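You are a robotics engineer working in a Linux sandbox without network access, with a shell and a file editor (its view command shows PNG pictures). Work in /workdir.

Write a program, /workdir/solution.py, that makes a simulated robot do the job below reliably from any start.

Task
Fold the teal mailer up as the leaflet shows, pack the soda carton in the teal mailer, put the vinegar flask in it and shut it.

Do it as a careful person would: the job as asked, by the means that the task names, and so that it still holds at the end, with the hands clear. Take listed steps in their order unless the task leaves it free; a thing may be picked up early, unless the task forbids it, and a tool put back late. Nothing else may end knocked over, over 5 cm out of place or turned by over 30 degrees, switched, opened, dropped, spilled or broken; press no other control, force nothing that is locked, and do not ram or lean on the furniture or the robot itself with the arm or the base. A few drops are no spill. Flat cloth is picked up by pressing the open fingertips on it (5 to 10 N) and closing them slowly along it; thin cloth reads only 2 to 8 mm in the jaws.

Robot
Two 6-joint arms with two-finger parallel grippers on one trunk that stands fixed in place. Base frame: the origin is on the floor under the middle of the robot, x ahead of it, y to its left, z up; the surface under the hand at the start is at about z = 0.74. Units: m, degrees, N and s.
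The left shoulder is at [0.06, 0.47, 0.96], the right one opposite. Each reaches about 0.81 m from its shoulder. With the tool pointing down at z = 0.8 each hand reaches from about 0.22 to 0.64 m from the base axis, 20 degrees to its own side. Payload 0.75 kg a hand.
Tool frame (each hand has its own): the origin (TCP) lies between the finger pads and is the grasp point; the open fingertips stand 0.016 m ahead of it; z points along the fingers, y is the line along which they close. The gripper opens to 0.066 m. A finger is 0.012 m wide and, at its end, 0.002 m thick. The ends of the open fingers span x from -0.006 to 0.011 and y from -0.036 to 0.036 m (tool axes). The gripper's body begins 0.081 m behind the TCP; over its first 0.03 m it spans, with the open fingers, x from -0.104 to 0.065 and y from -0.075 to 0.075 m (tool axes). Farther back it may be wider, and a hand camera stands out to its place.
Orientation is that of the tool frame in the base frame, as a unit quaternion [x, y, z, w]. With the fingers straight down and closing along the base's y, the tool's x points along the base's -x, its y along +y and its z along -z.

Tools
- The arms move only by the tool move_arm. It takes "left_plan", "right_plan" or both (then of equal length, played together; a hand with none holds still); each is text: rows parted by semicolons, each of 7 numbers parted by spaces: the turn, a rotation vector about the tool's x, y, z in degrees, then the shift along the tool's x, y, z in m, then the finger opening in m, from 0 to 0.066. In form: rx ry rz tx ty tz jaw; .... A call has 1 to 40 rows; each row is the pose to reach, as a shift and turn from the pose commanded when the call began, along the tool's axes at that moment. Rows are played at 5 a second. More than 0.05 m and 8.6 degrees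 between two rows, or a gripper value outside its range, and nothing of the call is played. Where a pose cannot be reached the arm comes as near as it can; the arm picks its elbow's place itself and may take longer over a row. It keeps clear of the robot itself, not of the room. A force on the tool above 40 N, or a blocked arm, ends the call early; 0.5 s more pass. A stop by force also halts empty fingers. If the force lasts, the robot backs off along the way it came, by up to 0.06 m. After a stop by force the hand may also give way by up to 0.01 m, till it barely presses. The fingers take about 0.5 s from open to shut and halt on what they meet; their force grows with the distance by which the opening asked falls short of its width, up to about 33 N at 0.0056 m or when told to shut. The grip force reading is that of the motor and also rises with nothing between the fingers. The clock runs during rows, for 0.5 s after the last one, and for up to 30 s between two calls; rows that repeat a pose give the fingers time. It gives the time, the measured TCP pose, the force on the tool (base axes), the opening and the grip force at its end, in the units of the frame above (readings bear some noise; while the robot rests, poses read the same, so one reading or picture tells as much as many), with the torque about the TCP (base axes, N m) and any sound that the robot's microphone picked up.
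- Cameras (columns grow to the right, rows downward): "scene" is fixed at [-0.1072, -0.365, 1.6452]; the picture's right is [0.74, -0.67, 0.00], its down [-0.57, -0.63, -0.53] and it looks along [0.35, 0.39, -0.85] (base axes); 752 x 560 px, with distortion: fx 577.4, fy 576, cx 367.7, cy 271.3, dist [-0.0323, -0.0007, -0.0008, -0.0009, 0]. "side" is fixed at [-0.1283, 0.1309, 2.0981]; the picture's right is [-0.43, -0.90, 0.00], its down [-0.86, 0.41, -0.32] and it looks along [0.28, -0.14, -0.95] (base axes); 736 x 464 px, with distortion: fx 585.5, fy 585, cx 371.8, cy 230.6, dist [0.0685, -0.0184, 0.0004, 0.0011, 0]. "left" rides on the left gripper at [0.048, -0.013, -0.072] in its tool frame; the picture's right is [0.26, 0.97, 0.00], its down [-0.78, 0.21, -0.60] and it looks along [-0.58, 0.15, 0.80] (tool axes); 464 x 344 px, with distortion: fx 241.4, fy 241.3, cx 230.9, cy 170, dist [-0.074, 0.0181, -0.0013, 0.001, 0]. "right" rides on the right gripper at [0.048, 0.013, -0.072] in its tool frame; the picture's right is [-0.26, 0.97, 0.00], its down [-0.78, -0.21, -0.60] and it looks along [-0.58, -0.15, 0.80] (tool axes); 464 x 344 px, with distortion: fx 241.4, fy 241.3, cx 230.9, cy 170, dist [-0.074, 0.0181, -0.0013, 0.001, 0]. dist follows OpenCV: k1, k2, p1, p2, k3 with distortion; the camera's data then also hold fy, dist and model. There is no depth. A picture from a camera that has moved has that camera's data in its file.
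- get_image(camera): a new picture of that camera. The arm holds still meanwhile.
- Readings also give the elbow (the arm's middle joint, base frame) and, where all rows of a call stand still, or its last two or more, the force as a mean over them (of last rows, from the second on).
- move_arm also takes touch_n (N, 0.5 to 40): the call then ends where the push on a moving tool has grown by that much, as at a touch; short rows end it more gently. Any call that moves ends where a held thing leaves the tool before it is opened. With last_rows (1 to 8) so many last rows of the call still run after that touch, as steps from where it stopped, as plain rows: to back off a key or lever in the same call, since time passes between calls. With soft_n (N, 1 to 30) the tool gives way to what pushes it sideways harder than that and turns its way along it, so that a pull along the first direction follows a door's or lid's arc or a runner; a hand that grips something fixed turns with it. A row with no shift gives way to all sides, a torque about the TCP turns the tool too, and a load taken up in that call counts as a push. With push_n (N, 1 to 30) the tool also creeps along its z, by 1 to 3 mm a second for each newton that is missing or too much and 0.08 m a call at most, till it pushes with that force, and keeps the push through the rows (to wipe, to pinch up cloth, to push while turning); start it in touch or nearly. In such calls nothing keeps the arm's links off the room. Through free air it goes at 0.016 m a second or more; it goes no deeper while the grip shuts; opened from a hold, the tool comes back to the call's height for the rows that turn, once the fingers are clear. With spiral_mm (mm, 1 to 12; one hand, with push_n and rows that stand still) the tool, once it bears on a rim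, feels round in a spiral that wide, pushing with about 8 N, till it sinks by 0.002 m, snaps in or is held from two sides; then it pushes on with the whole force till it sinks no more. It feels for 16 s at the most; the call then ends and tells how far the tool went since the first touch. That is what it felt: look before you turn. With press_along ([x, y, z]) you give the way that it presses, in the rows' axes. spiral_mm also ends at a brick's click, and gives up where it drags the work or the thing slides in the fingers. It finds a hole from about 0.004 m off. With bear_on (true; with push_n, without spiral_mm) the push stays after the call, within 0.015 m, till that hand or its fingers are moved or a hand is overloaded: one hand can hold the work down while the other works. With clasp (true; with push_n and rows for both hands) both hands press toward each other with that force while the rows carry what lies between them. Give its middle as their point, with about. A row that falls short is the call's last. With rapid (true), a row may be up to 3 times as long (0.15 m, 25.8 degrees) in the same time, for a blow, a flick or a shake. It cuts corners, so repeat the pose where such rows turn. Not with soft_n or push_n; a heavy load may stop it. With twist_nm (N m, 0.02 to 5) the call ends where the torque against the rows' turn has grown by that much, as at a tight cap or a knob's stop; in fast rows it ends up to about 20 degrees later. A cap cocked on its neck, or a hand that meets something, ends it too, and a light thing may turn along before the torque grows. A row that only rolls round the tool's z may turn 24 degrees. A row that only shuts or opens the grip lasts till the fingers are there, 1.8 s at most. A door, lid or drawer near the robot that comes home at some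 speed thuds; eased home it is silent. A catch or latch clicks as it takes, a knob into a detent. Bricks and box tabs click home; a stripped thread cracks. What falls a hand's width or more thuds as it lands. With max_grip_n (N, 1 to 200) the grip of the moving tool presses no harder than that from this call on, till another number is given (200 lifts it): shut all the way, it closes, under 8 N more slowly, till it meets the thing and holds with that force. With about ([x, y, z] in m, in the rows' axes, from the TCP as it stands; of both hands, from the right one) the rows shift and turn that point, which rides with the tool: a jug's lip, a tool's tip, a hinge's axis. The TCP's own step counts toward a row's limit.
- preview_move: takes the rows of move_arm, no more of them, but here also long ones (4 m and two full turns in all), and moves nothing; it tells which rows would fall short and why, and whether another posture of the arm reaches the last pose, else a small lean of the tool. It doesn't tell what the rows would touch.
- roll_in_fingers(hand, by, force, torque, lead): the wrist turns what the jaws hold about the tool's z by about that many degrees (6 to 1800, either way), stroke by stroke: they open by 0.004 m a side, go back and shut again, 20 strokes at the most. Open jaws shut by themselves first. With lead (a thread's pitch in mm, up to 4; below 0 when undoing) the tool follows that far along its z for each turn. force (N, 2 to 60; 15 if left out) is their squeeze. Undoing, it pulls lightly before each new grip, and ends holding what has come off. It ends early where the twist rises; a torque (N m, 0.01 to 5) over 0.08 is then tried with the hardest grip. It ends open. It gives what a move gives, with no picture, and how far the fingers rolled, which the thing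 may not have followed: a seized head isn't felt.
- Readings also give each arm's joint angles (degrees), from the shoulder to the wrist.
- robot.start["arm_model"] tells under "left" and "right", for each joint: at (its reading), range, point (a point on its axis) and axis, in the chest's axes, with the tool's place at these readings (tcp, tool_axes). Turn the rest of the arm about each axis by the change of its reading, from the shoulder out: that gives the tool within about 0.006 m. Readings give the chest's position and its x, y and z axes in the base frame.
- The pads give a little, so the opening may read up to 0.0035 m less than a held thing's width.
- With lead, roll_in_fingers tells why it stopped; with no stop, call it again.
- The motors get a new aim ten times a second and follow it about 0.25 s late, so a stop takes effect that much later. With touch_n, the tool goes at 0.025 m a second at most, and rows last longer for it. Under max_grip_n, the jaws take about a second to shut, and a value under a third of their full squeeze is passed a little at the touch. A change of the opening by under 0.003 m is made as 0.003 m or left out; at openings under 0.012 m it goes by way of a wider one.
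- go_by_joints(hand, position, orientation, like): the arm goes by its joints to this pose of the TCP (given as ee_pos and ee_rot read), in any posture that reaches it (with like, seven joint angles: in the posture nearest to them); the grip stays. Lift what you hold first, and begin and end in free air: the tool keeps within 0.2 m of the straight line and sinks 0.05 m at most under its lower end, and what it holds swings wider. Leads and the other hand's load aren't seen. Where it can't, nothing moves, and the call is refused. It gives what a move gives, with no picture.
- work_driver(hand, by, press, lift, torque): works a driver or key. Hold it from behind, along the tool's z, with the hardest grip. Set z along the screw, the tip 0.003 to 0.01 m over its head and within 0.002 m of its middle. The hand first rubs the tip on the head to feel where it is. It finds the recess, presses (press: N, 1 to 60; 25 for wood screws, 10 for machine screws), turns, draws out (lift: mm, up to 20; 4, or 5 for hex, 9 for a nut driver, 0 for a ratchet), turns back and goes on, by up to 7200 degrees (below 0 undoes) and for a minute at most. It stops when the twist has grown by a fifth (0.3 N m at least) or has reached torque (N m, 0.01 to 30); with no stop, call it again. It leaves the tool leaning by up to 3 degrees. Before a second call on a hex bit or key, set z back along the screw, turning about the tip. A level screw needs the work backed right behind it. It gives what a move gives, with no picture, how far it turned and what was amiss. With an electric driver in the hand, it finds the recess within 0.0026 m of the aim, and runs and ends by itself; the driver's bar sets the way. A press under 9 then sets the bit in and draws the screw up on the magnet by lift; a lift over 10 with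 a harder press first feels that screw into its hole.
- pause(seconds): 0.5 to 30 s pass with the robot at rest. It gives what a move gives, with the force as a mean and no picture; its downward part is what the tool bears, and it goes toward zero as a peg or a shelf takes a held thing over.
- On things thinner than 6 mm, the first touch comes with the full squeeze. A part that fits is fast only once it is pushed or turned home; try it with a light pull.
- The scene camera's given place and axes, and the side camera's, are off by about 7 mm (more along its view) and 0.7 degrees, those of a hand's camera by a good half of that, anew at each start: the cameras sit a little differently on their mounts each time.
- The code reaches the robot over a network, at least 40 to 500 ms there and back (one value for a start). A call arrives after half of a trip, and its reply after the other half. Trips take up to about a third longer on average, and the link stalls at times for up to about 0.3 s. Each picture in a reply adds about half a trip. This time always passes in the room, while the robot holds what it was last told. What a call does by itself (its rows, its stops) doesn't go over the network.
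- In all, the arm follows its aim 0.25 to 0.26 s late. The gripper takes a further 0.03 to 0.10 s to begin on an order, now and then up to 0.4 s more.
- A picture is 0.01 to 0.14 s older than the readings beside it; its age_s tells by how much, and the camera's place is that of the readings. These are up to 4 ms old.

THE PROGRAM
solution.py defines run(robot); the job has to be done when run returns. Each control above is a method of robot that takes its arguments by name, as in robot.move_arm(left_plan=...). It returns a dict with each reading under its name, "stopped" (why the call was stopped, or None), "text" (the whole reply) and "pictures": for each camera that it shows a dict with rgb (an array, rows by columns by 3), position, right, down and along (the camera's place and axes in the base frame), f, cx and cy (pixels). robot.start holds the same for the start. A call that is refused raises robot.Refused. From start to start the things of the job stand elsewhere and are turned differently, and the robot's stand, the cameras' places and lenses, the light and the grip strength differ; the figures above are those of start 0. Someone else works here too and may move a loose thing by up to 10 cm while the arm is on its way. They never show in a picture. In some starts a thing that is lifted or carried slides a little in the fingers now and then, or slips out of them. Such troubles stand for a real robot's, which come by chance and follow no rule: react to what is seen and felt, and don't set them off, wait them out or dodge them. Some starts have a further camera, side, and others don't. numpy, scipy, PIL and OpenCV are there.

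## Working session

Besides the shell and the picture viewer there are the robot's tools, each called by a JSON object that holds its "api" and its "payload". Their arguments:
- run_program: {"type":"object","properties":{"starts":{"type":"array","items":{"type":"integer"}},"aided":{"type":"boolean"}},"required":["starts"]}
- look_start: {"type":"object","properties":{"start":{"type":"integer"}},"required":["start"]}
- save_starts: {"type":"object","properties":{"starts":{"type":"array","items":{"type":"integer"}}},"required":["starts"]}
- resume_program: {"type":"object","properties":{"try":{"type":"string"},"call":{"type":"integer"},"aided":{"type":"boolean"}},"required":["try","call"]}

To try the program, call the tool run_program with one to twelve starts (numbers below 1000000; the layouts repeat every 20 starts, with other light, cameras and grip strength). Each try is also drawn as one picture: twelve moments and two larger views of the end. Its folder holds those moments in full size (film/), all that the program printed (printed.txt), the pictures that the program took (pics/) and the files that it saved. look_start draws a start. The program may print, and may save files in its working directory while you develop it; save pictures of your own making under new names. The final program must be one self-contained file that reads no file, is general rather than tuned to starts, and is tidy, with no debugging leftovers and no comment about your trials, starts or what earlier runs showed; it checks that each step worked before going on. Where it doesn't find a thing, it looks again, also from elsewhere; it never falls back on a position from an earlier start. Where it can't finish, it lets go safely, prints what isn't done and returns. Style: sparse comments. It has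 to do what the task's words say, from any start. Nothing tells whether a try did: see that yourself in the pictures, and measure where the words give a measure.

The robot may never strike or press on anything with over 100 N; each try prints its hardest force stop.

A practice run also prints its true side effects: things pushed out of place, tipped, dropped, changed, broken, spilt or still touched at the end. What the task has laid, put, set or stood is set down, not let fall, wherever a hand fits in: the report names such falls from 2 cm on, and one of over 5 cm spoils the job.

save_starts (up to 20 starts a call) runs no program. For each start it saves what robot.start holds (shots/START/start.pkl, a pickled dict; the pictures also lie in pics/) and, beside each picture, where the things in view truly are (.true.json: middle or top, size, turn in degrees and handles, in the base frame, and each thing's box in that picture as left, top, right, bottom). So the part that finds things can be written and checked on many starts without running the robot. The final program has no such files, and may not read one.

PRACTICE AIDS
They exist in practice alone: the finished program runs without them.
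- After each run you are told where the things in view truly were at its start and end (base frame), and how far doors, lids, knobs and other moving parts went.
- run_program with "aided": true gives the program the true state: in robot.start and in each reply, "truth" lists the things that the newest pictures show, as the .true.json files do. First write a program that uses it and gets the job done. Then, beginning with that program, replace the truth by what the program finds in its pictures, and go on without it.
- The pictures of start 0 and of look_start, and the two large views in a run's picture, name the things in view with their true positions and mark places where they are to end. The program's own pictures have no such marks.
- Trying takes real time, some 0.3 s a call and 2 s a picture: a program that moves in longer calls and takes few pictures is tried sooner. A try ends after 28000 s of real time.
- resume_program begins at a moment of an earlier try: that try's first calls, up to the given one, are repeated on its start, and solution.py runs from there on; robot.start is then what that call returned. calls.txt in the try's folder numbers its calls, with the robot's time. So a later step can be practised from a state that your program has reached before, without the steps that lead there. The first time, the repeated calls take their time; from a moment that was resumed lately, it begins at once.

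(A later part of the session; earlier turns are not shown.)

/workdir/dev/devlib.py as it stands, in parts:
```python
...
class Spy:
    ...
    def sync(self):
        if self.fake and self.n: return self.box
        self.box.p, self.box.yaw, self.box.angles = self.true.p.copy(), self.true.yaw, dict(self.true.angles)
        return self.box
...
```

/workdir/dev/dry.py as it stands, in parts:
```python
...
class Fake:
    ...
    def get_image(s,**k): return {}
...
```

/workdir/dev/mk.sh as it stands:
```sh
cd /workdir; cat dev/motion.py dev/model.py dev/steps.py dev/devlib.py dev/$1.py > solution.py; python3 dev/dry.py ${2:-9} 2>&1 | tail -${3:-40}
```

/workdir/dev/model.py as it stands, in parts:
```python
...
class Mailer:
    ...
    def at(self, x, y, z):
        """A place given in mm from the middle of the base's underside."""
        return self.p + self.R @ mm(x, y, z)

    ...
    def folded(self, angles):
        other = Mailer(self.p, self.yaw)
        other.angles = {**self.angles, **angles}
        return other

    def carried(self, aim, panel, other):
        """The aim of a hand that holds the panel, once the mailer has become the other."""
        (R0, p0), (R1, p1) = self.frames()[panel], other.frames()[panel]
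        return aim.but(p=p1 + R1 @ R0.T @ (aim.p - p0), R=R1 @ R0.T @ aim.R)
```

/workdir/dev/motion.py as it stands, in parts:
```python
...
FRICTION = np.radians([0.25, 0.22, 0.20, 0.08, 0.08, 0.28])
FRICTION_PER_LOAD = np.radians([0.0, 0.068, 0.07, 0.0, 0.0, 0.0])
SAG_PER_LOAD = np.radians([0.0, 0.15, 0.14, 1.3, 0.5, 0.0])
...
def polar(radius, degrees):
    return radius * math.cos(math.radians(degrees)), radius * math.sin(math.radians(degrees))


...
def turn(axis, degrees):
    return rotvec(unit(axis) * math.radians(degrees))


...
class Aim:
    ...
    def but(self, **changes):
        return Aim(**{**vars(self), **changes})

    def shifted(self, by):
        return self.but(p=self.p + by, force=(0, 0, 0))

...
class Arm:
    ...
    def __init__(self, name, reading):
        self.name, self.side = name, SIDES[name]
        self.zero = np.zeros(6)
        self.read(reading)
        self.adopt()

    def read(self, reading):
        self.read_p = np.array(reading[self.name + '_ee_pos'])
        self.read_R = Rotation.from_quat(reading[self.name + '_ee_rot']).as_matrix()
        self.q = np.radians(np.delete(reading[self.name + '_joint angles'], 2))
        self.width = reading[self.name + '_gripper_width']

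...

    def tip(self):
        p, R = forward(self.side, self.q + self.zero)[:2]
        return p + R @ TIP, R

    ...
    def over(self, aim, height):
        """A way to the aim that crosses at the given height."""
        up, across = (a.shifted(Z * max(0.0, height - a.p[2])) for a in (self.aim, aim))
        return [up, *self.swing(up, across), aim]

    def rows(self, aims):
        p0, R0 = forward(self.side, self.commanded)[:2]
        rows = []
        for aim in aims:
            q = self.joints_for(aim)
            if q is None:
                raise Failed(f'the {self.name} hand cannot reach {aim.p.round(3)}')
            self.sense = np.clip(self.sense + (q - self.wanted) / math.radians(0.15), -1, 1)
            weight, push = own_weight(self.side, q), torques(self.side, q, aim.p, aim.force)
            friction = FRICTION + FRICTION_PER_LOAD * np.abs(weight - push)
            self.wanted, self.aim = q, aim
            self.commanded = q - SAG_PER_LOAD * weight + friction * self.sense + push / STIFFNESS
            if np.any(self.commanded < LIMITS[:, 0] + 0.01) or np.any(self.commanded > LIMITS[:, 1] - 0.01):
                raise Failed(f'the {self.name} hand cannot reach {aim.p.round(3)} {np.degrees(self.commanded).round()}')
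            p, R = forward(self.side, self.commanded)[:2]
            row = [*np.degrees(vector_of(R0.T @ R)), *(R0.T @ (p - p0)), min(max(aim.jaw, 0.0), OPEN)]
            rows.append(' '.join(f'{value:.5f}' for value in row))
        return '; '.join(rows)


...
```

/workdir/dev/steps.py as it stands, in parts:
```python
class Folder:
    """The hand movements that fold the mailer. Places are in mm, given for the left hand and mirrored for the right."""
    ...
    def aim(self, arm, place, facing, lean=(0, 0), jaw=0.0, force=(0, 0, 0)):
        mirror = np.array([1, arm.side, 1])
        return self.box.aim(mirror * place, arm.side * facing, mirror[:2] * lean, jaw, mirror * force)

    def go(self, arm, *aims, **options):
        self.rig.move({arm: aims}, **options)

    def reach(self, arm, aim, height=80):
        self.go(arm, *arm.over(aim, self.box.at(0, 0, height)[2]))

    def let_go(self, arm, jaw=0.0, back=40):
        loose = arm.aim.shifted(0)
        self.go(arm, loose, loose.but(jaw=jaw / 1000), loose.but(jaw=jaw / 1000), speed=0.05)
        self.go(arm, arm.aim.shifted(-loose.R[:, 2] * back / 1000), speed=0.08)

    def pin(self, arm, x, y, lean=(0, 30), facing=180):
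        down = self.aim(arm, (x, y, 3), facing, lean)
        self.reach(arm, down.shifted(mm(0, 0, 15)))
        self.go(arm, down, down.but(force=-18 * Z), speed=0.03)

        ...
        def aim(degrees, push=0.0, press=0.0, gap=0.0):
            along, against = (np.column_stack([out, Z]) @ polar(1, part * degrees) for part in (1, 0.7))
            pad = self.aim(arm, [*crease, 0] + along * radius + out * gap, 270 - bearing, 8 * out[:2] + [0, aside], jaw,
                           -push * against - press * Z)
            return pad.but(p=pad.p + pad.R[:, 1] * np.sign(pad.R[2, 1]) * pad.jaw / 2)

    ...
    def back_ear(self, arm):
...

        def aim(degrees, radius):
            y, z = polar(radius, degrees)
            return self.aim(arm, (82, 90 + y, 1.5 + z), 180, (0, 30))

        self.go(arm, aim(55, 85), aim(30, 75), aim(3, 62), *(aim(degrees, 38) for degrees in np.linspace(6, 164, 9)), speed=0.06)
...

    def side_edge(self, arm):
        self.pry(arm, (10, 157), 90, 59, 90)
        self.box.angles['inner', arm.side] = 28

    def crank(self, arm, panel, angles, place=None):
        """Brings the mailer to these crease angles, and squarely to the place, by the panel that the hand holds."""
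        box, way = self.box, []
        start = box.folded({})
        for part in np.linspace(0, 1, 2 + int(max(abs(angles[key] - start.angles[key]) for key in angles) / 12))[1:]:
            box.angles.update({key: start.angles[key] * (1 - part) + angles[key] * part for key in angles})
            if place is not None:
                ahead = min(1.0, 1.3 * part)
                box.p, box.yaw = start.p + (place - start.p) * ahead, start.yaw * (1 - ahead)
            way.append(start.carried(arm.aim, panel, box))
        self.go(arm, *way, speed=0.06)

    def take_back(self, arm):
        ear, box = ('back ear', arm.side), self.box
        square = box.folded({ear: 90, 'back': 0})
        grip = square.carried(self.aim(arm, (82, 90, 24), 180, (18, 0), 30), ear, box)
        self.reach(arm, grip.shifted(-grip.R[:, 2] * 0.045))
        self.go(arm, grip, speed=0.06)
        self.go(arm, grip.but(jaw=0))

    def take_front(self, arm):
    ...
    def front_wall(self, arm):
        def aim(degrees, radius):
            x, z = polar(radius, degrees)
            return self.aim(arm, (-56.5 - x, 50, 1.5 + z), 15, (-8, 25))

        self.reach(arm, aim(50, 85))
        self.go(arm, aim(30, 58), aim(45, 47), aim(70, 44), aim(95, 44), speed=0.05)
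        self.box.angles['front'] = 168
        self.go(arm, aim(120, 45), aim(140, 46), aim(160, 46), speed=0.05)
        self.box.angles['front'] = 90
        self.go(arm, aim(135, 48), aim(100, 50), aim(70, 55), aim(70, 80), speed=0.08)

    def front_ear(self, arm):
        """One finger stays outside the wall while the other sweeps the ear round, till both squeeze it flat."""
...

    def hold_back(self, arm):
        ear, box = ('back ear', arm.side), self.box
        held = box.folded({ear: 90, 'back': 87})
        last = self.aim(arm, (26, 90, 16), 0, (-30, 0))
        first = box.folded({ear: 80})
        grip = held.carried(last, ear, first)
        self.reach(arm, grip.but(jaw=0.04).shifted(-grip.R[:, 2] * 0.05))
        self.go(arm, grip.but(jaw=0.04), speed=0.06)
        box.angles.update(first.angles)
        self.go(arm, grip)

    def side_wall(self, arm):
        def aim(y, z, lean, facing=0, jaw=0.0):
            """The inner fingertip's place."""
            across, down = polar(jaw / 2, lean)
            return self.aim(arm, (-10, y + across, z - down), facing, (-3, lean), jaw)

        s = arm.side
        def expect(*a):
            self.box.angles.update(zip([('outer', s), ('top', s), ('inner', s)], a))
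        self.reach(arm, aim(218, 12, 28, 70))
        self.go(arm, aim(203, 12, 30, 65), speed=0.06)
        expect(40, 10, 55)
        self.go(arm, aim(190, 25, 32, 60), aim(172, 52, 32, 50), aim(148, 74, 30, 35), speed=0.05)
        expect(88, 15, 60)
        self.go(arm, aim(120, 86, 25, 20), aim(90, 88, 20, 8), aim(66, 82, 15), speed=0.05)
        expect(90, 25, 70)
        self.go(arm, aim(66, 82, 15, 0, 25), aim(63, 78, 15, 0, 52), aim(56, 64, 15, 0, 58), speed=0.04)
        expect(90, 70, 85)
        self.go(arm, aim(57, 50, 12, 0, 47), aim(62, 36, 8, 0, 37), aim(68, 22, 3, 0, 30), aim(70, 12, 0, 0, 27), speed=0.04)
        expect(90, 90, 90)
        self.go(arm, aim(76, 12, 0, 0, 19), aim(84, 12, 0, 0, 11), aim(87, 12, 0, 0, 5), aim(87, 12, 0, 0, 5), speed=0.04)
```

{"api": "resume_program", "payload": {"try": "023_start9", "call": 88, "aided": true}}

```text
start 9: the program ran to its end; ended at 255 s after 24 calls; force stops 0; side effects: ck box right back ear is still touched; picture: runs/024_start9/film.png
truly, at the start (base frame, m): teal mailer middle [0.342, -0.02, 0.75], turned -90.0 degrees; soda carton middle [0.42, 0.328, 0.764], turned 124.0 degrees; teal mailer inside top [0.346, -0.02, 0.752], turned -90.0 degrees; vinegar flask middle [0.389, -0.374, 0.761], turned -18.0 degrees; teal mailer left wall top middle [0.342, 0.136, 0.75], turned to -0.0 degrees (shut 90.0, open 0.0); teal mailer left inner wall middle [0.342, 0.168, 0.75], turned to -0.0 degrees (shut 90.0, open 0.0); teal mailer left outer wall middle [0.342, 0.103, 0.75], turned to 0.0 degrees (shut 90.0, open 0.0); teal mailer left front ear middle [0.257, 0.095, 0.75], turned to -0.0 degrees (shut 90.0, open 0.0); teal mailer left back ear middle [0.427, 0.095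, 0.75], turned to 0.0 degrees (shut 90.0, open 0.0); teal mailer right inner wall middle [0.342, -0.208, 0.75], turned to -0.0 degrees (shut 90.0, open 0.0); teal mailer right wall top middle [0.342, -0.176, 0.75], turned to -0.0 degrees (shut 90.0, open 0.0); teal mailer right back ear middle [0.427, -0.135, 0.75], turned to 0.0 degrees (shut 90.0, open 0.0); teal mailer right outer wall middle [0.342, -0.143, 0.75], turned to 0.0 degrees (shut 90.0, open 0.0); teal mailer front wall middle [0.256, -0.02, 0.75], turned to 0.0 degrees (shut 90.0, open 0.0); teal mailer back wall middle [0.428, -0.02, 0.75], turned to -0.0 degrees (shut 90.0, open 0.0); teal mailer right lid wing middle [0.513, -0.124, 0.75], turned to 0.0 degrees (shut 90.0, open 0.0)
truly, at the end (base frame, m): teal mailer middle [0.363, 0.001, 0.751], turned -89.0 degrees; soda carton middle [0.42, 0.328, 0.764], turned 124.0 degrees; teal mailer inside top [0.367, 0.001, 0.752], turned -89.0 degrees; vinegar flask middle [0.389, -0.373, 0.761], turned -18.0 degrees; teal mailer right back ear middle [0.399, -0.089, 0.781], turned to 90.2 degrees (shut 90.0, open 0.0); teal mailer right outer wall middle [0.365, -0.122, 0.751], turned to 0.9 degrees (shut 90.0, open 0.0); teal mailer right wall top middle [0.365, -0.155, 0.752], turned to 0.6 degrees (shut 90.0, open 0.0); cleaning kit board middle [0.42, -0.02, 0.744], turned -90.0 degrees; teal mailer right front ear middle [0.294, -0.114, 0.775], turned to -14.6 degrees (shut 90.0, open 0.0); teal mailer right inner wall middle [0.365, -0.177, 0.774], turned to 47.9 degrees (shut 90.0, open 0.0); teal mailer back wall middle [0.423, 0.001, 0.78], turned to 83.3 degrees (shut 90.0, open 0.0); teal mailer left lid wing middle [0.432, 0.105, 0.865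], turned to 0.0 degrees (shut 90.0, open 0.0); teal mailer left inner wall middle [0.361, 0.179, 0.772], turned to 48.1 degrees (shut 90.0, open 0.0); teal mailer right lid wing middle [0.434, -0.102, 0.864], turned to 0.0 degrees (shut 90.0, open 0.0); teal mailer left front ear middle [0.321, 0.09, 0.785], turned to 90.7 degrees (shut 90.0, open 0.0); teal mailer front wall middle [0.298, 0.0, 0.778], turned to 72.6 degrees (shut 90.0, open 0.0)
truly, parts that move: teal mailer left wall top turns from 90 (shut) to 0 (open) degrees: -0 at the start, -0 to 4.4 on the way, 0.2 at the end; teal mailer left inner wall turns from 90 (shut) to 0 (open) degrees: -0 at the start, -0 to 66.2 on the way, 48.1 at the end; teal mailer left outer wall turns from 90 (shut) to 0 (open) degrees: 0 at the start, -0.1 to 8.8 on the way, -0 at the end; teal mailer left front ear turns from 90 (shut) to 0 (open) degrees: -0 at the start, -0 to 91.3 on the way, 90.7 at the end; teal mailer left back ear turns from 90 (shut) to 0 (open) degrees: 0 at the start, 0 to 89 on the way, 89 at the end; teal mailer right inner wall turns from 90 (shut) to 0 (open) degrees: -0 at the start, -0 to 48 on the way, 47.9 at the end; teal mailer right wall top turns from 90 (shut) to 0 (open) degrees: -0 at the start, -0 to 0.7 on the way, 0.6 at the end; teal mailer right back ear turns from 90 (shut) to 0 (open) degrees: 0 at the start, 0 to 90.6 on the way, 90.2 at the end
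```

```bash
cd /workdir; cut -c1-150 runs/024_*/log.txt | grep -v 'pic [a-z]* $'
```

```text
89 pic left RBE 89 RFE -14 RIW 48 BW 82 LIW 47 LFE 90 FW 75 tilt 1/2 carton 420,328,764/124/0 flask 389,-373,761/-18/0 board 420,-20,744/-90/0 box 365
['TM', 'SC', 'I', 'VF', 'RBE', 'ROW', 'RWT', 'CKB', 'RFE', 'RIW', 'BW', 'LIW', 'LLW', 'LFE', 'RLW', 'FW']
90 l -10,218,12 e -1,0,-3 F 1,-1,3 w 0.0 | tilt 1/1 box 366,3,-0.5
91 l -10,203,12 e -2,0,-3 F -4,4,5 w 0.0 | RBE 88 LIW 48
92 l -10,190,25 e -2,1,-2 F 0,1,-4 w 0.0 | RBE 89 LIW 57 LWT 2 LOW 3 box 365,2,-0.5
93 l -10,172,52 e 0,3,-3 F 0,2,-6 w 0.0 | LIW 66 LWT 4 LOW 8 BW 83 LBE 89 tilt 1/2 box 365,2,0.0
94 l -10,148,74 e -1,1,-3 F 0,2,-6 w 0.0 | RBE 90 LIW 65 LWT 0 LOW 0 tilt 0/1 box 363,1,0.5
95 l -10,120,86 e -1,0,-3 F -4,6,0 w 0.0 | LIW 48
96 l -10,90,88 e -2,1,-4 F -5,8,2 w 0.0 | box 363,0,0.5
97 l -10,66,82 e -1,1,-3 F -5,8,0 w 0.0 | 
98 l -10,78,79 e -1,1,-3 F 5,-9,-3 w 24.9 | 
99 l -10,88,71 e -1,0,-3 F 5,-8,-3 w 51.9 | box 363,1,0.5
100 l -10,84,56 e -1,1,-3 F -6,6,2 w 57.7 | 
101 l -10,80,45 e -1,1,-2 F -5,8,2 w 47.0 | 
102 l -10,80,33 e -1,1,-2 F -5,8,2 w 37.0 | 
103 l -10,83,21 e -1,1,-1 F -4,8,2 w 30.2 | 
104 l -10,84,12 e -2,1,-3 F -6,8,3 w 27.2 | 
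105 l -10,86,12 e -2,2,-6 F 6,-9,-5 w 19.2 | 
106 l -10,90,12 e -3,0,-2 F 5,-9,-5 w 11.2 | LFE 88 FW 72
107 l -10,90,12 e -2,0,-2 F 5,-8,-4 w 4.5 | LFE 91
108 l -10,90,12 e -3,0,-2 F 5,-8,-5 w 4.5 | 
109 l -10,90,12 e -3,0,-2 F 6,-8,-5 w 30.5 | LFE 90
110 l -14,90,82 e 0,1,-2 F 0,-1,-5 w 30.5 | 
111 l -20,150,110 e -2,0,-2 F 5,-7,-3 w 63.5 | RIW 47
```

```bash
cd /workdir
python3 - <<'EOF'
s=open('dev/steps.py').read()
a=s.index("        self.reach(arm, aim(218, 12"); b=s.index("        expect(90, 70, 85)")
s=s[:a]+'''        def arc(degrees, lean, facing):
            y, z = polar(77, degrees)
            return aim(93 + y, 1.5 + z, lean, facing)

        self.reach(arm, aim(212, 14, 28, 70))
        self.go(arm, aim(185, 12, 30, 65), arc(12, 32, 60), speed=0.06)
        expect(40, 10, 55)
        self.go(arm, arc(25, 32, 55), arc(40, 32, 48), arc(55, 30, 38), speed=0.05)
        expect(88, 15, 60)
        self.go(arm, arc(72, 26, 24), arc(88, 20, 10), arc(104, 15, 0), speed=0.05)
        expect(90, 25, 70)
        self.go(arm, aim(72, 75, 15, 0, 25), aim(67, 70, 15, 0, 48), aim(62, 60, 15, 0, 50), speed=0.04)
'''+s[b:]
s=s.replace("aim(57, 50, 12, 0, 47), aim(62, 36, 8, 0, 37), aim(68, 22, 3, 0, 30)","aim(61, 48, 12, 0, 43), aim(64, 35, 8, 0, 35), aim(68, 22, 3, 0, 30)")
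open('dev/steps.py','w').write(s)
EOF
NOCHECK=1 sh dev/mk.sh e13
```

```text
dry ok 36 s 113 calls
```

{"api": "resume_program", "payload": {"try": "023_start9", "call": 88, "aided": true}}

```text
start 9: the program ran to its end; ended at 257 s after 25 calls; force stops 0; side effects: ck box right back ear is still touched; picture: runs/025_start9/film.png
truly, at the start (base frame, m): teal mailer middle [0.342, -0.02, 0.75], turned -90.0 degrees; soda carton middle [0.42, 0.328, 0.764], turned 124.0 degrees; teal mailer inside top [0.346, -0.02, 0.752], turned -90.0 degrees; vinegar flask middle [0.389, -0.374, 0.761], turned -18.0 degrees; teal mailer left wall top middle [0.342, 0.136, 0.75], turned to -0.0 degrees (shut 90.0, open 0.0); teal mailer left inner wall middle [0.342, 0.168, 0.75], turned to -0.0 degrees (shut 90.0, open 0.0); teal mailer left outer wall middle [0.342, 0.103, 0.75], turned to 0.0 degrees (shut 90.0, open 0.0); teal mailer left front ear middle [0.257, 0.095, 0.75], turned to -0.0 degrees (shut 90.0, open 0.0); teal mailer left back ear middle [0.427, 0.095, 0.75], turned to 0.0 degrees (shut 90.0, open 0.0); teal mailer right inner wall middle [0.342, -0.208, 0.75], turned to -0.0 degrees (shut 90.0, open 0.0); teal mailer right wall top middle [0.342, -0.176, 0.75], turned to -0.0 degrees (shut 90.0, open 0.0); teal mailer right back ear middle [0.427, -0.135, 0.75], turned to 0.0 degrees (shut 90.0, open 0.0); teal mailer right outer wall middle [0.342, -0.143, 0.75], turned to 0.0 degrees (shut 90.0, open 0.0); teal mailer front wall middle [0.256, -0.02, 0.75], turned to 0.0 degrees (shut 90.0, open 0.0); teal mailer back wall middle [0.428, -0.02, 0.75], turned to -0.0 degrees (shut 90.0, open 0.0); teal mailer right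 lid wing middle [0.513, -0.124, 0.75], turned to 0.0 degrees (shut 90.0, open 0.0)
truly, at the end (base frame, m): teal mailer middle [0.355, -0.006, 0.751], turned -84.0 degrees; soda carton middle [0.42, 0.328, 0.764], turned 124.0 degrees; teal mailer inside top [0.359, -0.005, 0.753], turned -84.0 degrees; vinegar flask middle [0.389, -0.373, 0.761], turned -18.0 degrees; teal mailer right back ear middle [0.4, -0.089, 0.781], turned to 96.1 degrees (shut 90.0, open 0.0); teal mailer right outer wall middle [0.369, -0.128, 0.751], turned to 0.9 degrees (shut 90.0, open 0.0); teal mailer right wall top middle [0.372, -0.161, 0.751], turned to 0.6 degrees (shut 90.0, open 0.0); teal mailer left lid wing middle [0.413, 0.104, 0.866], turned to 0.0 degrees (shut 90.0, open 0.0); cleaning kit board middle [0.42, -0.02, 0.744], turned -90.0 degrees; teal mailer right front ear middle [0.298, -0.127, 0.776], turned to -14.6 degrees (shut 90.0, open 0.0); teal mailer right inner wall middle [0.375, -0.183, 0.773], turned to 47.9 degrees (shut 90.0, open 0.0); teal mailer back wall middle [0.415, 0.001, 0.781], turned to 83.5 degrees (shut 90.0, open 0.0); teal mailer left inner wall middle [0.335, 0.171, 0.773], turned to 51.5 degrees (shut 90.0, open 0.0); teal mailer right lid wing middle [0.436, -0.102, 0.864], turned to 0.0 degrees (shut 90.0, open 0.0); teal mailer left back ear middle [0.38, 0.089, 0.782], turned to 86.0 degrees (shut 90.0, open 0.0); teal mailer front wall middle [0.291, -0.013, 0.779], turned to 75.2 degrees (shut 90.0, open 0.0)
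truly, parts that move: teal mailer left wall top turns from 90 (shut) to 0 (open) degrees: -0 at the start, -0.4 to 8.8 on the way, -0.4 at the end; teal mailer left inner wall turns from 90 (shut) to 0 (open) degrees: -0 at the start, -0 to 94.1 on the way, 51.5 at the end; teal mailer left outer wall turns from 90 (shut) to 0 (open) degrees: 0 at the start, -1 to 10.1 on the way, -1 at the end; teal mailer left front ear turns from 90 (shut) to 0 (open) degrees: -0 at the start, -0 to 90.7 on the way, 89 at the end; teal mailer left back ear turns from 90 (shut) to 0 (open) degrees: 0 at the start, 0 to 89 on the way, 86 at the end; teal mailer right inner wall turns from 90 (shut) to 0 (open) degrees: -0 at the start, -0 to 48 on the way, 47.9 at the end; teal mailer right wall top turns from 90 (shut) to 0 (open) degrees: -0 at the start, -0 to 0.6 on the way, 0.6 at the end; teal mailer right back ear turns from 90 (shut) to 0 (open) degrees: 0 at the start, 0 to 96.2 on the way, 96.1 at the end
```

```bash
cd /workdir; cut -c1-150 runs/025_*/log.txt | grep -v 'pic [a-z]* $'; python3 dev/mont.py last 2 1.2 'p*'
```

```text
89 pic left RBE 89 RFE -14 RIW 48 BW 82 LIW 47 LFE 90 FW 75 tilt 1/2 carton 420,328,764/124/0 flask 389,-373,761/-18/0 board 420,-20,744/-90/0 box 365
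['TM', 'SC', 'I', 'VF', 'RBE', 'ROW', 'RWT', 'CKB', 'RFE', 'RIW', 'BW', 'LIW', 'LLW', 'LFE', 'RLW', 'FW']
90 l -10,212,14 e -1,0,-3 F -1,0,4 w 0.0 | tilt 1/1 box 366,3,-0.5
91 l -10,185,12 e 0,2,-2 F -4,5,6 w 0.0 | LIW 64 LWT 3 box 366,2,-0.5
92 l -10,168,18 e 0,3,-3 F -4,4,4 w 0.0 | LIW 75 LWT 5 LOW 2 LBE 89 BW 83 box 365,2,-0.5
93 l -10,163,34 e 0,4,-4 F -1,2,-6 w 0.0 | LIW 70 RBE 90 LOW 9 tilt 1/2 box 364,1,0.5
94 l -10,152,51 e 0,4,-3 F 0,2,-5 w 0.0 | RBE 96 LIW 78 ROW 1 LWT 6 LOW 10 box 356,-6,6.0
95 l -10,137,65 e 1,2,-2 F 0,2,-6 w 0.0 | RBE 95 LIW 94 LWT 8 LOW 8 tilt 1/1
96 l -10,117,75 e -1,1,-2 F -5,6,2 w 0.0 | RBE 96 ROW 0 LIW 53 LOW -1 LWT 0 box 355,-6,6.5
97 l -10,96,78 e 0,1,-2 F -5,8,1 w 0.0 | LIW 51 tilt 0/1
98 l -10,74,76 e -2,1,-2 F -5,8,1 w 0.0 | box 355,-6,6.0
99 l -10,84,72 e -2,0,-3 F 5,-8,-3 w 24.9 | box 355,-6,6.5
100 l -10,90,64 e -2,-1,0 F 2,-4,1 w 47.9 | 
101 l -10,86,54 e -1,2,-3 F -5,6,2 w 50.9 | 
102 l -10,82,44 e -2,1,-3 F -5,8,3 w 42.9 | 
103 l -10,81,33 e -2,1,-2 F -4,8,2 w 34.9 | 
104 l -10,83,21 e -1,-1,-2 F -3,4,2 w 28.9 | 
105 l -10,84,12 e -2,1,-3 F -6,9,3 w 25.9 | RIW 47
106 l -10,86,12 e -4,1,-5 F 6,-9,-5 w 18.9 | 
107 l -10,90,12 e -3,0,-2 F 6,-8,-4 w 10.9 | 
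108 l -10,90,12 e -2,1,-2 F 4,-8,-5 w 5.9 | LBE 86 LFE 89
109 l -10,90,12 e -2,1,-1 F 4,-7,-4 w 5.9 | 
110 l -10,90,12 e -2,1,-1 F 5,-6,-4 w 29.9 | 
111 l -14,90,82 e -1,1,-1 F 1,0,-5 w 29.9 | 
112 l -20,150,110 e -2,0,-2 F 6,-7,-4 w 65.9 | 
```

View /tmp/a.png

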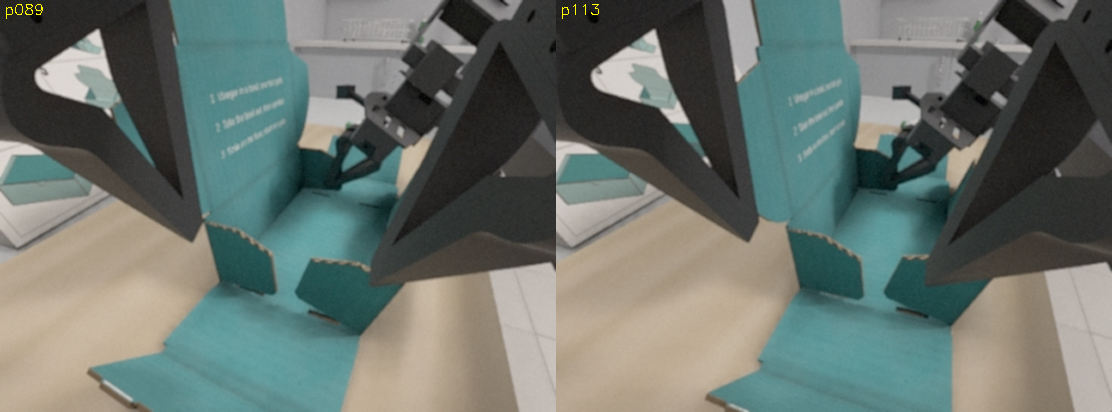

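```bash
cd /workdir
cat dev/fric.py; python3 dev/fric.py 18 22 23 24 25
```

```text
import sys,pickle,glob
from motion import *
np.set_printoptions(precision=3,suppress=True,linewidth=200)
im=np.full((2*300,6*260,3),255,np.uint8)
for row,(h,s) in enumerate(SIDES.items()):
  A=[];B=[];G=[];SE=[]
  for run in sys.argv[1:]:
    last=None
    for n,name,r,st in pickle.load(open(glob.glob('/workdir/runs/%03d_*/hist.pkl'%int(run))[0],'rb')):
        if 'time' not in r: continue
        st=pickle.loads(st)['arms'][h]; aim=st['aim'][1]
        same=last is not None and np.allclose(last,st['commanded']); last=st['commanded']
        if same or aim['force'].any() or aim['p'][2]<0.763: continue
        if run=='14' and n>41: continue
        q=np.radians(np.delete(r[h+'_joint angles'],2)); p,R,P,ax=forward(s,q)
        tau=np.einsum('ij,ij->i',ax,np.cross(p-P,r[h+'_wrist_force'])+r[h+'_moment'])
        M=[(1,0.79,P[1]*0.33+P[2]*0.67),(2,0.32,(P[2]+P[3])/2),(3,0.41,(P[3]+P[4])/2),(4,0.115,P[4]),(5,0.84,p+R@[-0.01,0,-0.09])]
        G.append([sum(np.cross(c-P[j],[0,0,-9.81*m])@ax[j] for k,m,c in M if k>=j) for j in range(6)])
        A.append(np.degrees(q-st['commanded']));B.append(tau); SE.append(st['sense'])
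  A,B,G,SE=map(np.array,(A,B,G,SE))
  for j in range(6):
    ok=abs(SE[:,j])>.99
    M=np.c_[G[:,j],np.ones(len(A)),-SE[:,j],-SE[:,j]*abs(G[:,j])][ok]
    r=least_squares(lambda c:np.r_[M@c-A[ok,j],c*0.02],np.zeros(4),loss='soft_l1',f_scale=0.05)
    print(h,j,ok.sum(),'g,c,f,fg',r.x,'res med %.2f p90 %.2f'%tuple(np.percentile(abs(r.fun),[50,90])),'tau',np.median(B[SE[:,j]>.99,j]).round(2),np.median(B[SE[:,j]<-.99,j]).round(2))
    g=G[:,j] if j else G[:,1]
    for gi,a,se in zip(g,A[:,j],SE[:,j]): cv2.circle(im,(int(j*260+10+240*(gi-g.min())/np.ptp(g)),int(row*300+200-a*70)),2,(255,0,0) if se>.99 else (0,0,255) if se<-.99 else (0,160,0),-1)
  for a in (-1,0,1,2): cv2.line(im,(0,row*300+200-a*70),(2000,row*300+200-a*70),(200,200,200) if a else (0,0,0))
cv2.imwrite('/tmp/a.png',im)
left 0 76 g,c,f,fg [0.    0.051 0.367 0.   ] res med 0.07 p90 0.22 tau -0.28 0.4
left 1 76 g,c,f,fg [0.112 0.468 0.099 0.078] res med 0.07 p90 0.25 tau -0.01 0.78
left 2 73 g,c,f,fg [ 0.137  0.214  0.731 -0.081] res med 0.12 p90 0.28 tau -2.1 2.32
left 3 75 g,c,f,fg [ 0.073  0.147 -0.023  1.135] res med 0.14 p90 0.44 tau 0.05 -0.21
left 4 77 g,c,f,fg [ 0.51  -0.097  0.22  -0.243] res med 0.14 p90 0.38 tau 0.44 -0.61
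left 5 73 g,c,f,fg [-0.042 -0.09   0.286 -1.128] res med 0.18 p90 0.39 tau -0.07 0.06
right 0 27 g,c,f,fg [0.    0.045 0.201 0.   ] res med 0.08 p90 0.17 tau -0.06 0.05
right 1 27 g,c,f,fg [0.145 0.095 0.448 0.044] res med 0.06 p90 0.25 tau -1.36 0.44
right 2 26 g,c,f,fg [ 0.367 -0.63   0.355  0.025] res med 0.09 p90 0.29 tau -1.71 2.89
right 3 24 g,c,f,fg [1.22  0.183 0.138 0.772] res med 0.10 p90 0.57 tau 0.06 0.03
right 4 26 g,c,f,fg [ 0.658 -0.087  0.205 -0.055] res med 0.07 p90 0.29 tau -0.58 -0.27
right 5 26 g,c,f,fg [ 1.495 -0.189  0.473  1.764] res med 0.21 p90 0.41 tau -0.06 0.08
```

```bash
cd /workdir; python3 - <<'EOF'
s=open('dev/motion.py').read()
s=s.replace("""        self.zero = np.zeros(6)
        self.read(reading)""","""        self.zero, self.trim, self.drag = np.zeros((3, 6))
        self.read(reading)""")
s=s.replace("""    def tip(self):""","""    def learn(self):
        \"\"\"At rest in free air, what the joints fall short by corrects the allowance for sag and friction.\"\"\"
        short = 0.3 * np.clip(self.wanted - self.q, -0.01, 0.01)
        self.trim = np.clip(self.trim + short, -0.02, 0.02)
        self.drag = np.clip(self.drag + 0.5 * short * self.sense, -FRICTION, 0.006)

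    def tip(self):""")
s=s.replace("friction = FRICTION + FRICTION_PER_LOAD","friction = FRICTION + self.drag + FRICTION_PER_LOAD").replace("self.commanded = q - SAG_PER_LOAD * weight","self.commanded = q + self.trim - SAG_PER_LOAD * weight")
open('dev/motion.py','w').write(s)
s=open('dev/steps.py').read()
s=s.replace("""self.box.at(0, 0, height)[2]))
""","""self.box.at(0, 0, height)[2]))
        arm.learn()
""").replace("""* back / 1000), speed=0.08)
""","""* back / 1000), speed=0.08)
        arm.learn()
""")
a=s.index("    def side_edge"); b=s.index("    def crank")
s=s[:a]+s[b:]
s=s.replace("""        self.box.angles['front'] = 168
        self.go(arm, aim(120, 45), aim(140, 46), aim(160, 46), speed=0.05)
        self.box.angles['front'] = 90
        self.go(arm, aim(135, 48), aim(100, 50), aim(70, 55), aim(70, 80), speed=0.08)
""","""        self.box.angles['front'] = 145
        self.go(arm, aim(120, 45, 5), aim(138, 46, 9), aim(138, 46, 9), speed=0.05)
        self.box.angles['front'] = 75
        self.go(arm, aim(110, 50), aim(60, 55), aim(60, 80), speed=0.08)
""")
s=s.replace("""        def aim(degrees, radius):
            x, z = polar(radius, degrees)
            return self.aim(arm, (-56.5 - x, 50, 1.5 + z), 15, (-8, 25))
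""","""        def aim(degrees, radius, push=0.0):
            x, z = polar(1, degrees)
            return self.aim(arm, (-56.5 - radius * x, 50, 1.5 + radius * z), 15, (-8, 25), 0, (push * z, 0, push * x))
""").replace("aim(95, 44), speed","aim(95, 44, 3), speed")
a=s.index("    def hold_back")
s=s[:a]+'''    def hold_front(self, arm):
        upright = self.box.folded({'front': 90})
        grip = upright.carried(self.aim(arm, (-56.5, 45, 28), 90, jaw=30), 'front', self.box)
        self.reach(arm, grip.shifted(-grip.R[:, 2] * 0.045))
        self.go(arm, grip, speed=0.06)
        self.go(arm, grip.but(jaw=0))

    def heel_over(self, arm):
        """Tips the mailer onto a side flap and back, which breaks that flap's crease and leaves it raised."""
        level, crease = arm.aim, self.box.at(0, 93 * arm.side, 1.5)

        def aim(degrees):
            R = turn(self.box.R[:, 0], -arm.side * degrees)
            return level.but(p=crease + R @ (level.p - crease), R=R @ level.R, force=-2 * Z)

        self.go(arm, *map(aim, (10, 21, 32, 43)), speed=0.06)
        self.go(arm, *map(aim, (32, 21, 10)), level, speed=0.06)
        self.box.angles['outer', arm.side] = 16

'''+s[a:]
a=s.index("        def arc(degrees, lean"); b=s.index("        expect(90, 70, 85)")
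s=s[:a]+'''        def arc(radius, degrees, lean, facing):
            y, z = polar(radius, degrees)
            return aim(93 + y, 1.5 + z, lean, facing)

        self.reach(arm, aim(228, 12, 35, 75))
        self.go(arm, aim(212, 9, 38, 75), speed=0.06)
        expect(50, 5, 5)
        self.go(arm, arc(112, 12, 38, 72), arc(105, 26, 38, 65), arc(102, 42, 35, 50), speed=0.05)
        expect(88, 8, 8)
        self.go(arm, arc(100, 60, 30, 30), arc(100, 78, 22, 12), arc(98, 96, 15, 0), speed=0.05)
        expect(90, 70, 8)
        self.go(arm, aim(70, 91, 15, 0, 15), aim(61, 79, 15, 0, 50), aim(58, 64, 15, 0, 54), speed=0.04)
'''+s[b:]
open('dev/steps.py','w').write(s)
EOF
cat > dev/e14.py <<'EOF'
RESUME = None
def experiment(rig, spy):
    B, A, box = rig.left, rig.right, spy.box
    f = Folder(rig, box)
    def look(*arms):
        for a in arms: spy.get_image(camera=getattr(a, 'name', a))
        spy.sync()
    def view(arm):
        f.reach(arm, f.aim(arm, (-20, 150, 110), 100, (-10, 20), 66), 100); look(arm)
    ear = 'back ear', A.side
    f.pin(A, 42, 15); look(B)
    f.back_ear(B); f.let_go(A); view(A)
    f.pin(B, 42, 15); look(A)
    f.back_ear(A); f.let_go(B); view(B)
    f.take_back(A)
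    f.crank(A, ear, {'back': 80}, np.array([0.365, -0.02, 0.749]))
    f.crank(A, ear, {'back': 31}, np.array([0.34, -0.02, 0.749]))
    f.crank(A, ear, {'base': 31})
    f.take_front(B)
    f.let_go(A, 30, 55)
    f.reach(A, f.aim(A, (-10, 170, 130), 100, (-10, 20), 66), 100)
    f.crank(B, 'front', {'base': 0, 'front': 90, 'back': 31}, np.array([0.365, 0, 0.749]))
    f.crank(B, 'front', {'front': 120})
    f.crank(B, 'front', {'front': 75})
    f.let_go(B, 40, 45); look(A)
    f.pin(A, 22, 32, (0, 21)); look(B)
    f.front_wall(B); spy.sync()
    f.front_ear(B); view(B)
    f.hold_front(B); f.let_go(A, 0, 80); view(A)
    f.heel_over(B); look(A)
    f.hold_back(A)
    f.let_go(B, 30, 45); view(B)
    f.crank(A, ear, {'back': 92, ear: 90})
    f.go(A, A.aim.but(force=-12 * Z)); look(B)
    go = f.go
    def go2(arm, *a, **k):
        for x in a: go(arm, x, **k)
    f.reach = lambda arm, aim, h=80: go(arm, *arm.over(aim, box.at(0, 0, h)[2]))
    f.go = go2
    f.side_wall(B)
    f.go = go
    f.let_go(B, 30, 70); view(B)
EOF
sh dev/mk.sh e14
```

```text
5 l f+-back earL -1
15 l rail-back earL 9
18 r f--back earR -1
29 r f+-back earR -1; r f--back earR -1
30 r cam-front 10; r cam-front earR 10
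31 r f+-back earR -2; r f--back earR -2
35 l f+-front -2; l f--front -2
39 l f+-front -1; l f--front -1
50 l f+-front 2; l f--front 1
52 l f--front -1
54 l f--front earL 1
55 l f--front earL -1
61 l f+-front -1; l f--front -1
66 l f+-front earL -1; l f--front earL -1
67 l f+-front -1
71 r f+-back earR -1; r f--back earR -1
86 l cam-tuck 1; l f+-innerL -1; l f--innerL -1
87 l cam-lid 3; l cam-wingL 10
88 l cam-lid 1; l cam-tuck 7; l cam-wingL 1
89 l cam-lid 2; l cam-tuck 10; l cam-wingL 2; l f+-innerL -1
91 l cam-lid 3; l cam-wingL 3
92 l f+-innerL -1
94 l f--outerL 0; l f--topL 1
95 l f+-back earL 1; l f+-topL 1; l f+-innerL 0
96 l f+-front earL 2; l f+-back earL -1; l f+-topL -1; l f+-innerL -1; l f--front earL 0; l f--outerL -1; l f--topL -1
99 l cam-lid 5; l cam-tuck 5; l cam-wingL 5
dry ok 219 s 101 calls
```

{"api": "run_program", "payload": {"starts": [9], "aided": true}}

```text
start 9: the program crashed; ended at 176 s after 66 calls; force stops 0; side effects: ck box front is still touched; ck box right inner is still touched; picture: runs/026_start9/film.png
truly, at the start (base frame, m): teal mailer middle [0.342, -0.02, 0.75], turned -90.0 degrees; soda carton middle [0.42, 0.328, 0.764], turned 124.0 degrees; teal mailer inside top [0.346, -0.02, 0.752], turned -90.0 degrees; vinegar flask middle [0.389, -0.374, 0.761], turned -18.0 degrees; teal mailer left wall top middle [0.342, 0.136, 0.75], turned to -0.0 degrees (shut 90.0, open 0.0); teal mailer left inner wall middle [0.342, 0.168, 0.75], turned to -0.0 degrees (shut 90.0, open 0.0); teal mailer left outer wall middle [0.342, 0.103, 0.75], turned to 0.0 degrees (shut 90.0, open 0.0); teal mailer left front ear middle [0.257, 0.095, 0.75], turned to -0.0 degrees (shut 90.0, open 0.0); teal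 mailer left back ear middle [0.427, 0.095, 0.75], turned to 0.0 degrees (shut 90.0, open 0.0); teal mailer right inner wall middle [0.342, -0.208, 0.75], turned to -0.0 degrees (shut 90.0, open 0.0); teal mailer right wall top middle [0.342, -0.176, 0.75], turned to -0.0 degrees (shut 90.0, open 0.0); teal mailer right back ear middle [0.427, -0.135, 0.75], turned to 0.0 degrees (shut 90.0, open 0.0); teal mailer right outer wall middle [0.342, -0.143, 0.75], turned to 0.0 degrees (shut 90.0, open 0.0); teal mailer front wall middle [0.256, -0.02, 0.75], turned to 0.0 degrees (shut 90.0, open 0.0); teal mailer back wall middle [0.428, -0.02, 0.75], turned to -0.0 degrees (shut 90.0, open 0.0); teal mailer right lid wing middle [0.513, -0.124, 0.75], turned to 0.0 degrees (shut 90.0, open 0.0)
truly, at the end (base frame, m): teal mailer middle [0.357, 0.01, 0.792], turned -92.0 degrees; soda carton middle [0.42, 0.328, 0.764], turned 124.0 degrees; teal mailer inside top [0.361, 0.01, 0.794], turned -92.0 degrees; vinegar flask middle [0.389, -0.373, 0.761], turned -18.0 degrees; teal mailer right inner wall middle [0.352, -0.166, 0.856], turned to -0.7 degrees (shut 90.0, open 0.0); teal mailer right wall top middle [0.353, -0.134, 0.849], turned to -1.7 degrees (shut 90.0, open 0.0); teal mailer front wall middle [0.293, 0.024, 0.818], turned to 75.1 degrees (shut 90.0, open 0.0); teal mailer left front ear middle [0.32, 0.106, 0.783], turned to 90.3 degrees (shut 90.0, open 0.0); teal mailer right outer wall middle [0.354, -0.103, 0.841], turned to -10.7 degrees (shut 90.0, open 0.0); teal mailer right front ear middle [0.289, -0.08, 0.867], turned to -2.5 degrees (shut 90.0, open 0.0); teal mailer left outer wall middle [0.36, 0.124, 0.751], turned to 24.7 degrees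 (shut 90.0, open 0.0); teal mailer right back ear middle [0.424, -0.059, 0.864], turned to 86.2 degrees (shut 90.0, open 0.0); teal mailer left wall top middle [0.361, 0.156, 0.75], turned to 1.0 degrees (shut 90.0, open 0.0); teal mailer left back ear middle [0.429, 0.105, 0.785], turned to 88.4 degrees (shut 90.0, open 0.0); teal mailer left inner wall middle [0.362, 0.189, 0.75], turned to 0.1 degrees (shut 90.0, open 0.0); teal mailer back wall middle [0.439, 0.014, 0.805], turned to 29.2 degrees (shut 90.0, open 0.0)
truly, parts that move: teal mailer left wall top turns from 90 (shut) to 0 (open) degrees: -0 at the start, -0 to 1 on the way, 1 at the end; teal mailer left inner wall turns from 90 (shut) to 0 (open) degrees: -0 at the start, -0 to 0.1 on the way, 0.1 at the end; teal mailer left outer wall turns from 90 (shut) to 0 (open) degrees: 0 at the start, 0 to 24.7 on the way, 24.7 at the end; teal mailer left front ear turns from 90 (shut) to 0 (open) degrees: -0 at the start, -13.7 to 172 on the way, 90.3 at the end; teal mailer left back ear turns from 90 (shut) to 0 (open) degrees: 0 at the start, 0 to 171.4 on the way, 88.4 at the end; teal mailer right inner wall turns from 90 (shut) to 0 (open) degrees: -0 at the start, -0.7 to -0 on the way, -0.7 at the end; teal mailer right wall top turns from 90 (shut) to 0 (open) degrees: -0 at the start, -1.7 to -0 on the way, -1.7 at the end; teal mailer right back ear turns from 90 (shut) to 0 (open) degrees: 0 at the start, 0 to 166.5 on the way, 86.2 at the end
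Traceback (most recent call last):
  File "solution.py", line 545, in run
    experiment(rig, spy)
    ~~~~~~~~~~^^^^^^^^^^
  File "solution.py", line 579, in experiment
    f.heel_over(B); look(A)
    ~~~~~~~~~~~^^^
  File "solution.py", line 418, in heel_over
    self.go(arm, *map(aim, (10, 21, 32, 43)), speed=0.06)
    ~~~~~~~^^^^^^^^^^^^^^^^^^^^^^^^^^^^^^^^^^^^^^^^^^^^^^
  File "solution.py", line 304, in go
    self.rig.move({arm: aims}, **options)
    ~~~~~~~~~~~~~^^^^^^^^^^^^^^^^^^^^^^^^
  File "solution.py", line 219, in move
    raise Failed(f'a move ended early: {why}')
<run_path>.Failed: a move ended early: left hand out of reach, approached as far as the arm can
```

```bash
cd /workdir; cut -c1-130 runs/026_*/log.txt | grep -v '| $' | grep -v 'pic [a-z]* $'; python3 dev/mont.py last 3 0.9 'p0[6-9]*' 'p1*'
```

```text
1 r 42,-15,18 e -1,0,-1 F 1,1,3 w 0.0 | tilt 0/0 carton 420,328,764/124/0 flask 389,-374,761/-18/0 board 420,-20,744/-90/0 box 342
2 r 42,-15,3 e -1,1,0 F 4,1,20 w 0.0 | box 343,-19,0.0
6 l 78,90,51 e 3,0,3 F -6,13,11 w 45.6 | LBE 67
7 l 78,102,71 e -2,-1,-1 F 10,-10,-4 w 45.0 | LBE 33
8 l 82,53,12 e 2,3,-1 F -6,8,4 w 0.0 | LBE 171
9 l 82,136,67 e 0,-1,0 F 6,-4,-5 w 0.0 | LBE 88
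10 r 42,-15,3 e -1,2,1 F -2,-2,6 w 0.0 | box 343,-18,0.0
11 r 42,-35,38 e -1,0,-2 F 6,7,-5 w 0.0 | box 342,-19,0.0
15 l 42,15,3 e -1,-4,2 F -1,0,18 w 0.0 | box 343,-19,0.0
19 r 78,-90,51 e 0,0,1 F -4,-10,7 w 44.4 | RBE 66
20 r 78,-102,71 e -1,-1,0 F 7,8,-4 w 44.0 | RBE 32
21 r 82,-53,12 e 2,-2,0 F -6,-5,5 w 0.0 | RBE 166
22 r 82,-136,67 e 0,0,-1 F 6,4,-5 w 0.0 | RBE 86
24 l 42,35,38 e 0,-1,-1 F 8,-8,-6 w 0.0 | box 342,-18,0.0
29 r 82,-88,24 e 0,0,0 F 13,12,1 w 1.8 | RBE 93 box 342,-19,0.0
30 r 39,-88,31 e 0,2,3 F 1,1,5 w 1.8 | RBE 91 BW 78 tilt 0/1 box 368,-14,-2.0
31 r 67,-88,34 e 1,0,2 F -5,-8,2 w 1.8 | RBE 93 BW 31 tilt 2/2 box 340,-19,0.0
32 r 82,-88,24 e 0,0,2 F -10,-9,4 w 1.8 | LID 1 tilt 32/32 box 348,-19,0.0
33 l -88,45,115 e 0,1,0 F 0,-1,2 w 66.0 | box 349,-19,0.0
34 l -63,45,72 e -1,2,-2 F -2,6,3 w 66.0 | box 348,-19,0.0
35 l -63,45,72 e 2,1,-1 F -3,5,3 w 7.7 | FW 18 BW 26 tilt 28/28 box 346,-19,0.0
36 r 82,-88,24 e 0,0,1 F -4,-4,2 w 29.8 | RBE 86 BW 28 LID 0 box 346,-20,0.5
39 l -56,45,31 e 0,-2,1 F -6,8,4 w 7.0 | FW 73 tilt 4/5 box 371,-4,-1.5
40 l -41,45,27 e -3,-2,0 F -10,10,4 w 6.4 | FW 107 tilt 1/2 box 370,-2,-1.5
41 l -64,45,30 e 0,-1,1 F 4,-10,0 w 1.8 | FW 70 BW 29 tilt 4/5 box 364,-2,0.5
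42 l -64,45,30 e 1,-1,1 F 4,-7,-3 w 39.9 | FW 55 tilt 1/1 box 363,-1,0.5
43 l -76,45,74 e 1,0,-1 F 2,-4,-4 w 39.8 | FW 54 tilt 0/0
45 r 22,-32,18 e -2,-2,-3 F 1,0,3 w 0.0 | box 363,-2,0.5
46 r 22,-32,3 e -4,-1,0 F -5,-7,23 w 0.0 | box 364,-0,0.0
49 l -53,50,45 e -4,-1,-2 F -7,6,2 w 0.0 | FW 102
50 l -22,50,32 e -4,-4,1 F -12,2,11 w 0.0 | FW 142 LFE -13 RFE -13 box 364,0,0.0
51 l -97,50,71 e 1,-1,2 F 6,-7,-5 w 0.0 | FW 73 LFE -2 RFE -2
52 l -83,96,30 e 7,-3,15 F -7,16,26 w 65.4 | FW 79 flask 389,-373,761/-18/0 box 364,-0,0.0
53 l -45,85,30 e -8,0,-5 F -7,7,3 w 55.4 | LFE 73 FW 85
54 l -49,64,30 e -1,0,-4 F -4,5,3 w 25.7 | LFE 147 FW 82 box 364,0,0.0
55 l -58,64,30 e 0,1,-2 F 7,-7,-7 w 8.6 | LFE 172 FW 83
56 l -41,86,75 e -2,-1,-1 F -1,0,-6 w 61.5 | LFE 90 FW 73
61 l -63,45,27 e 1,0,-1 F -3,6,4 w 1.8 | FW 74
62 r 22,-32,3 e -3,1,1 F -7,-10,10 w 0.0 | box 365,0,0.0
64 r -20,-150,110 e 1,1,1 F 5,6,-2 w 66.0 | FW 75 box 365,-0,0.0
66 l -63,75,53 e -5,-12,-6 F 4,-8,-5 w 2.0 | RWT -1 ROW -10 LOW 24 LWT 1 tilt 26/42 box 357,11,-1.5
   !! left hand out of reach, approached as far as the arm can : row 7 (row 7: the arm can't take that pose from this posture; sho
Traceback (most recent call last):
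  File "solution.py", line 545, in run
    experiment(rig, spy)
    ~~~~~~~~~~^^^^^^^^^^
  File "solution.py", line 579, in experiment
    f.heel_over(B); look(A)
    ~~~~~~~~~~~^^^
  File "solution.py", line 418, in heel_over
    self.go(arm, *map(aim, (10, 21, 32, 43)), speed=0.06)
    ~~~~~~~^^^^^^^^^^^^^^^^^^^^^^^^^^^^^^^^^^^^^^^^^^^^^^
  File "solution.py", line 304, in go
    self.rig.move({arm: aims}, **options)
    ~~~~~~~~~~~~~^^^^^^^^^^^^^^^^^^^^^^^^
  File "solution.py", line 219, in move
    raise Failed(f'a move ended early: {why}')
<run_path>.Failed: a move ended early: left hand out of reach, approached as far as the arm can
```

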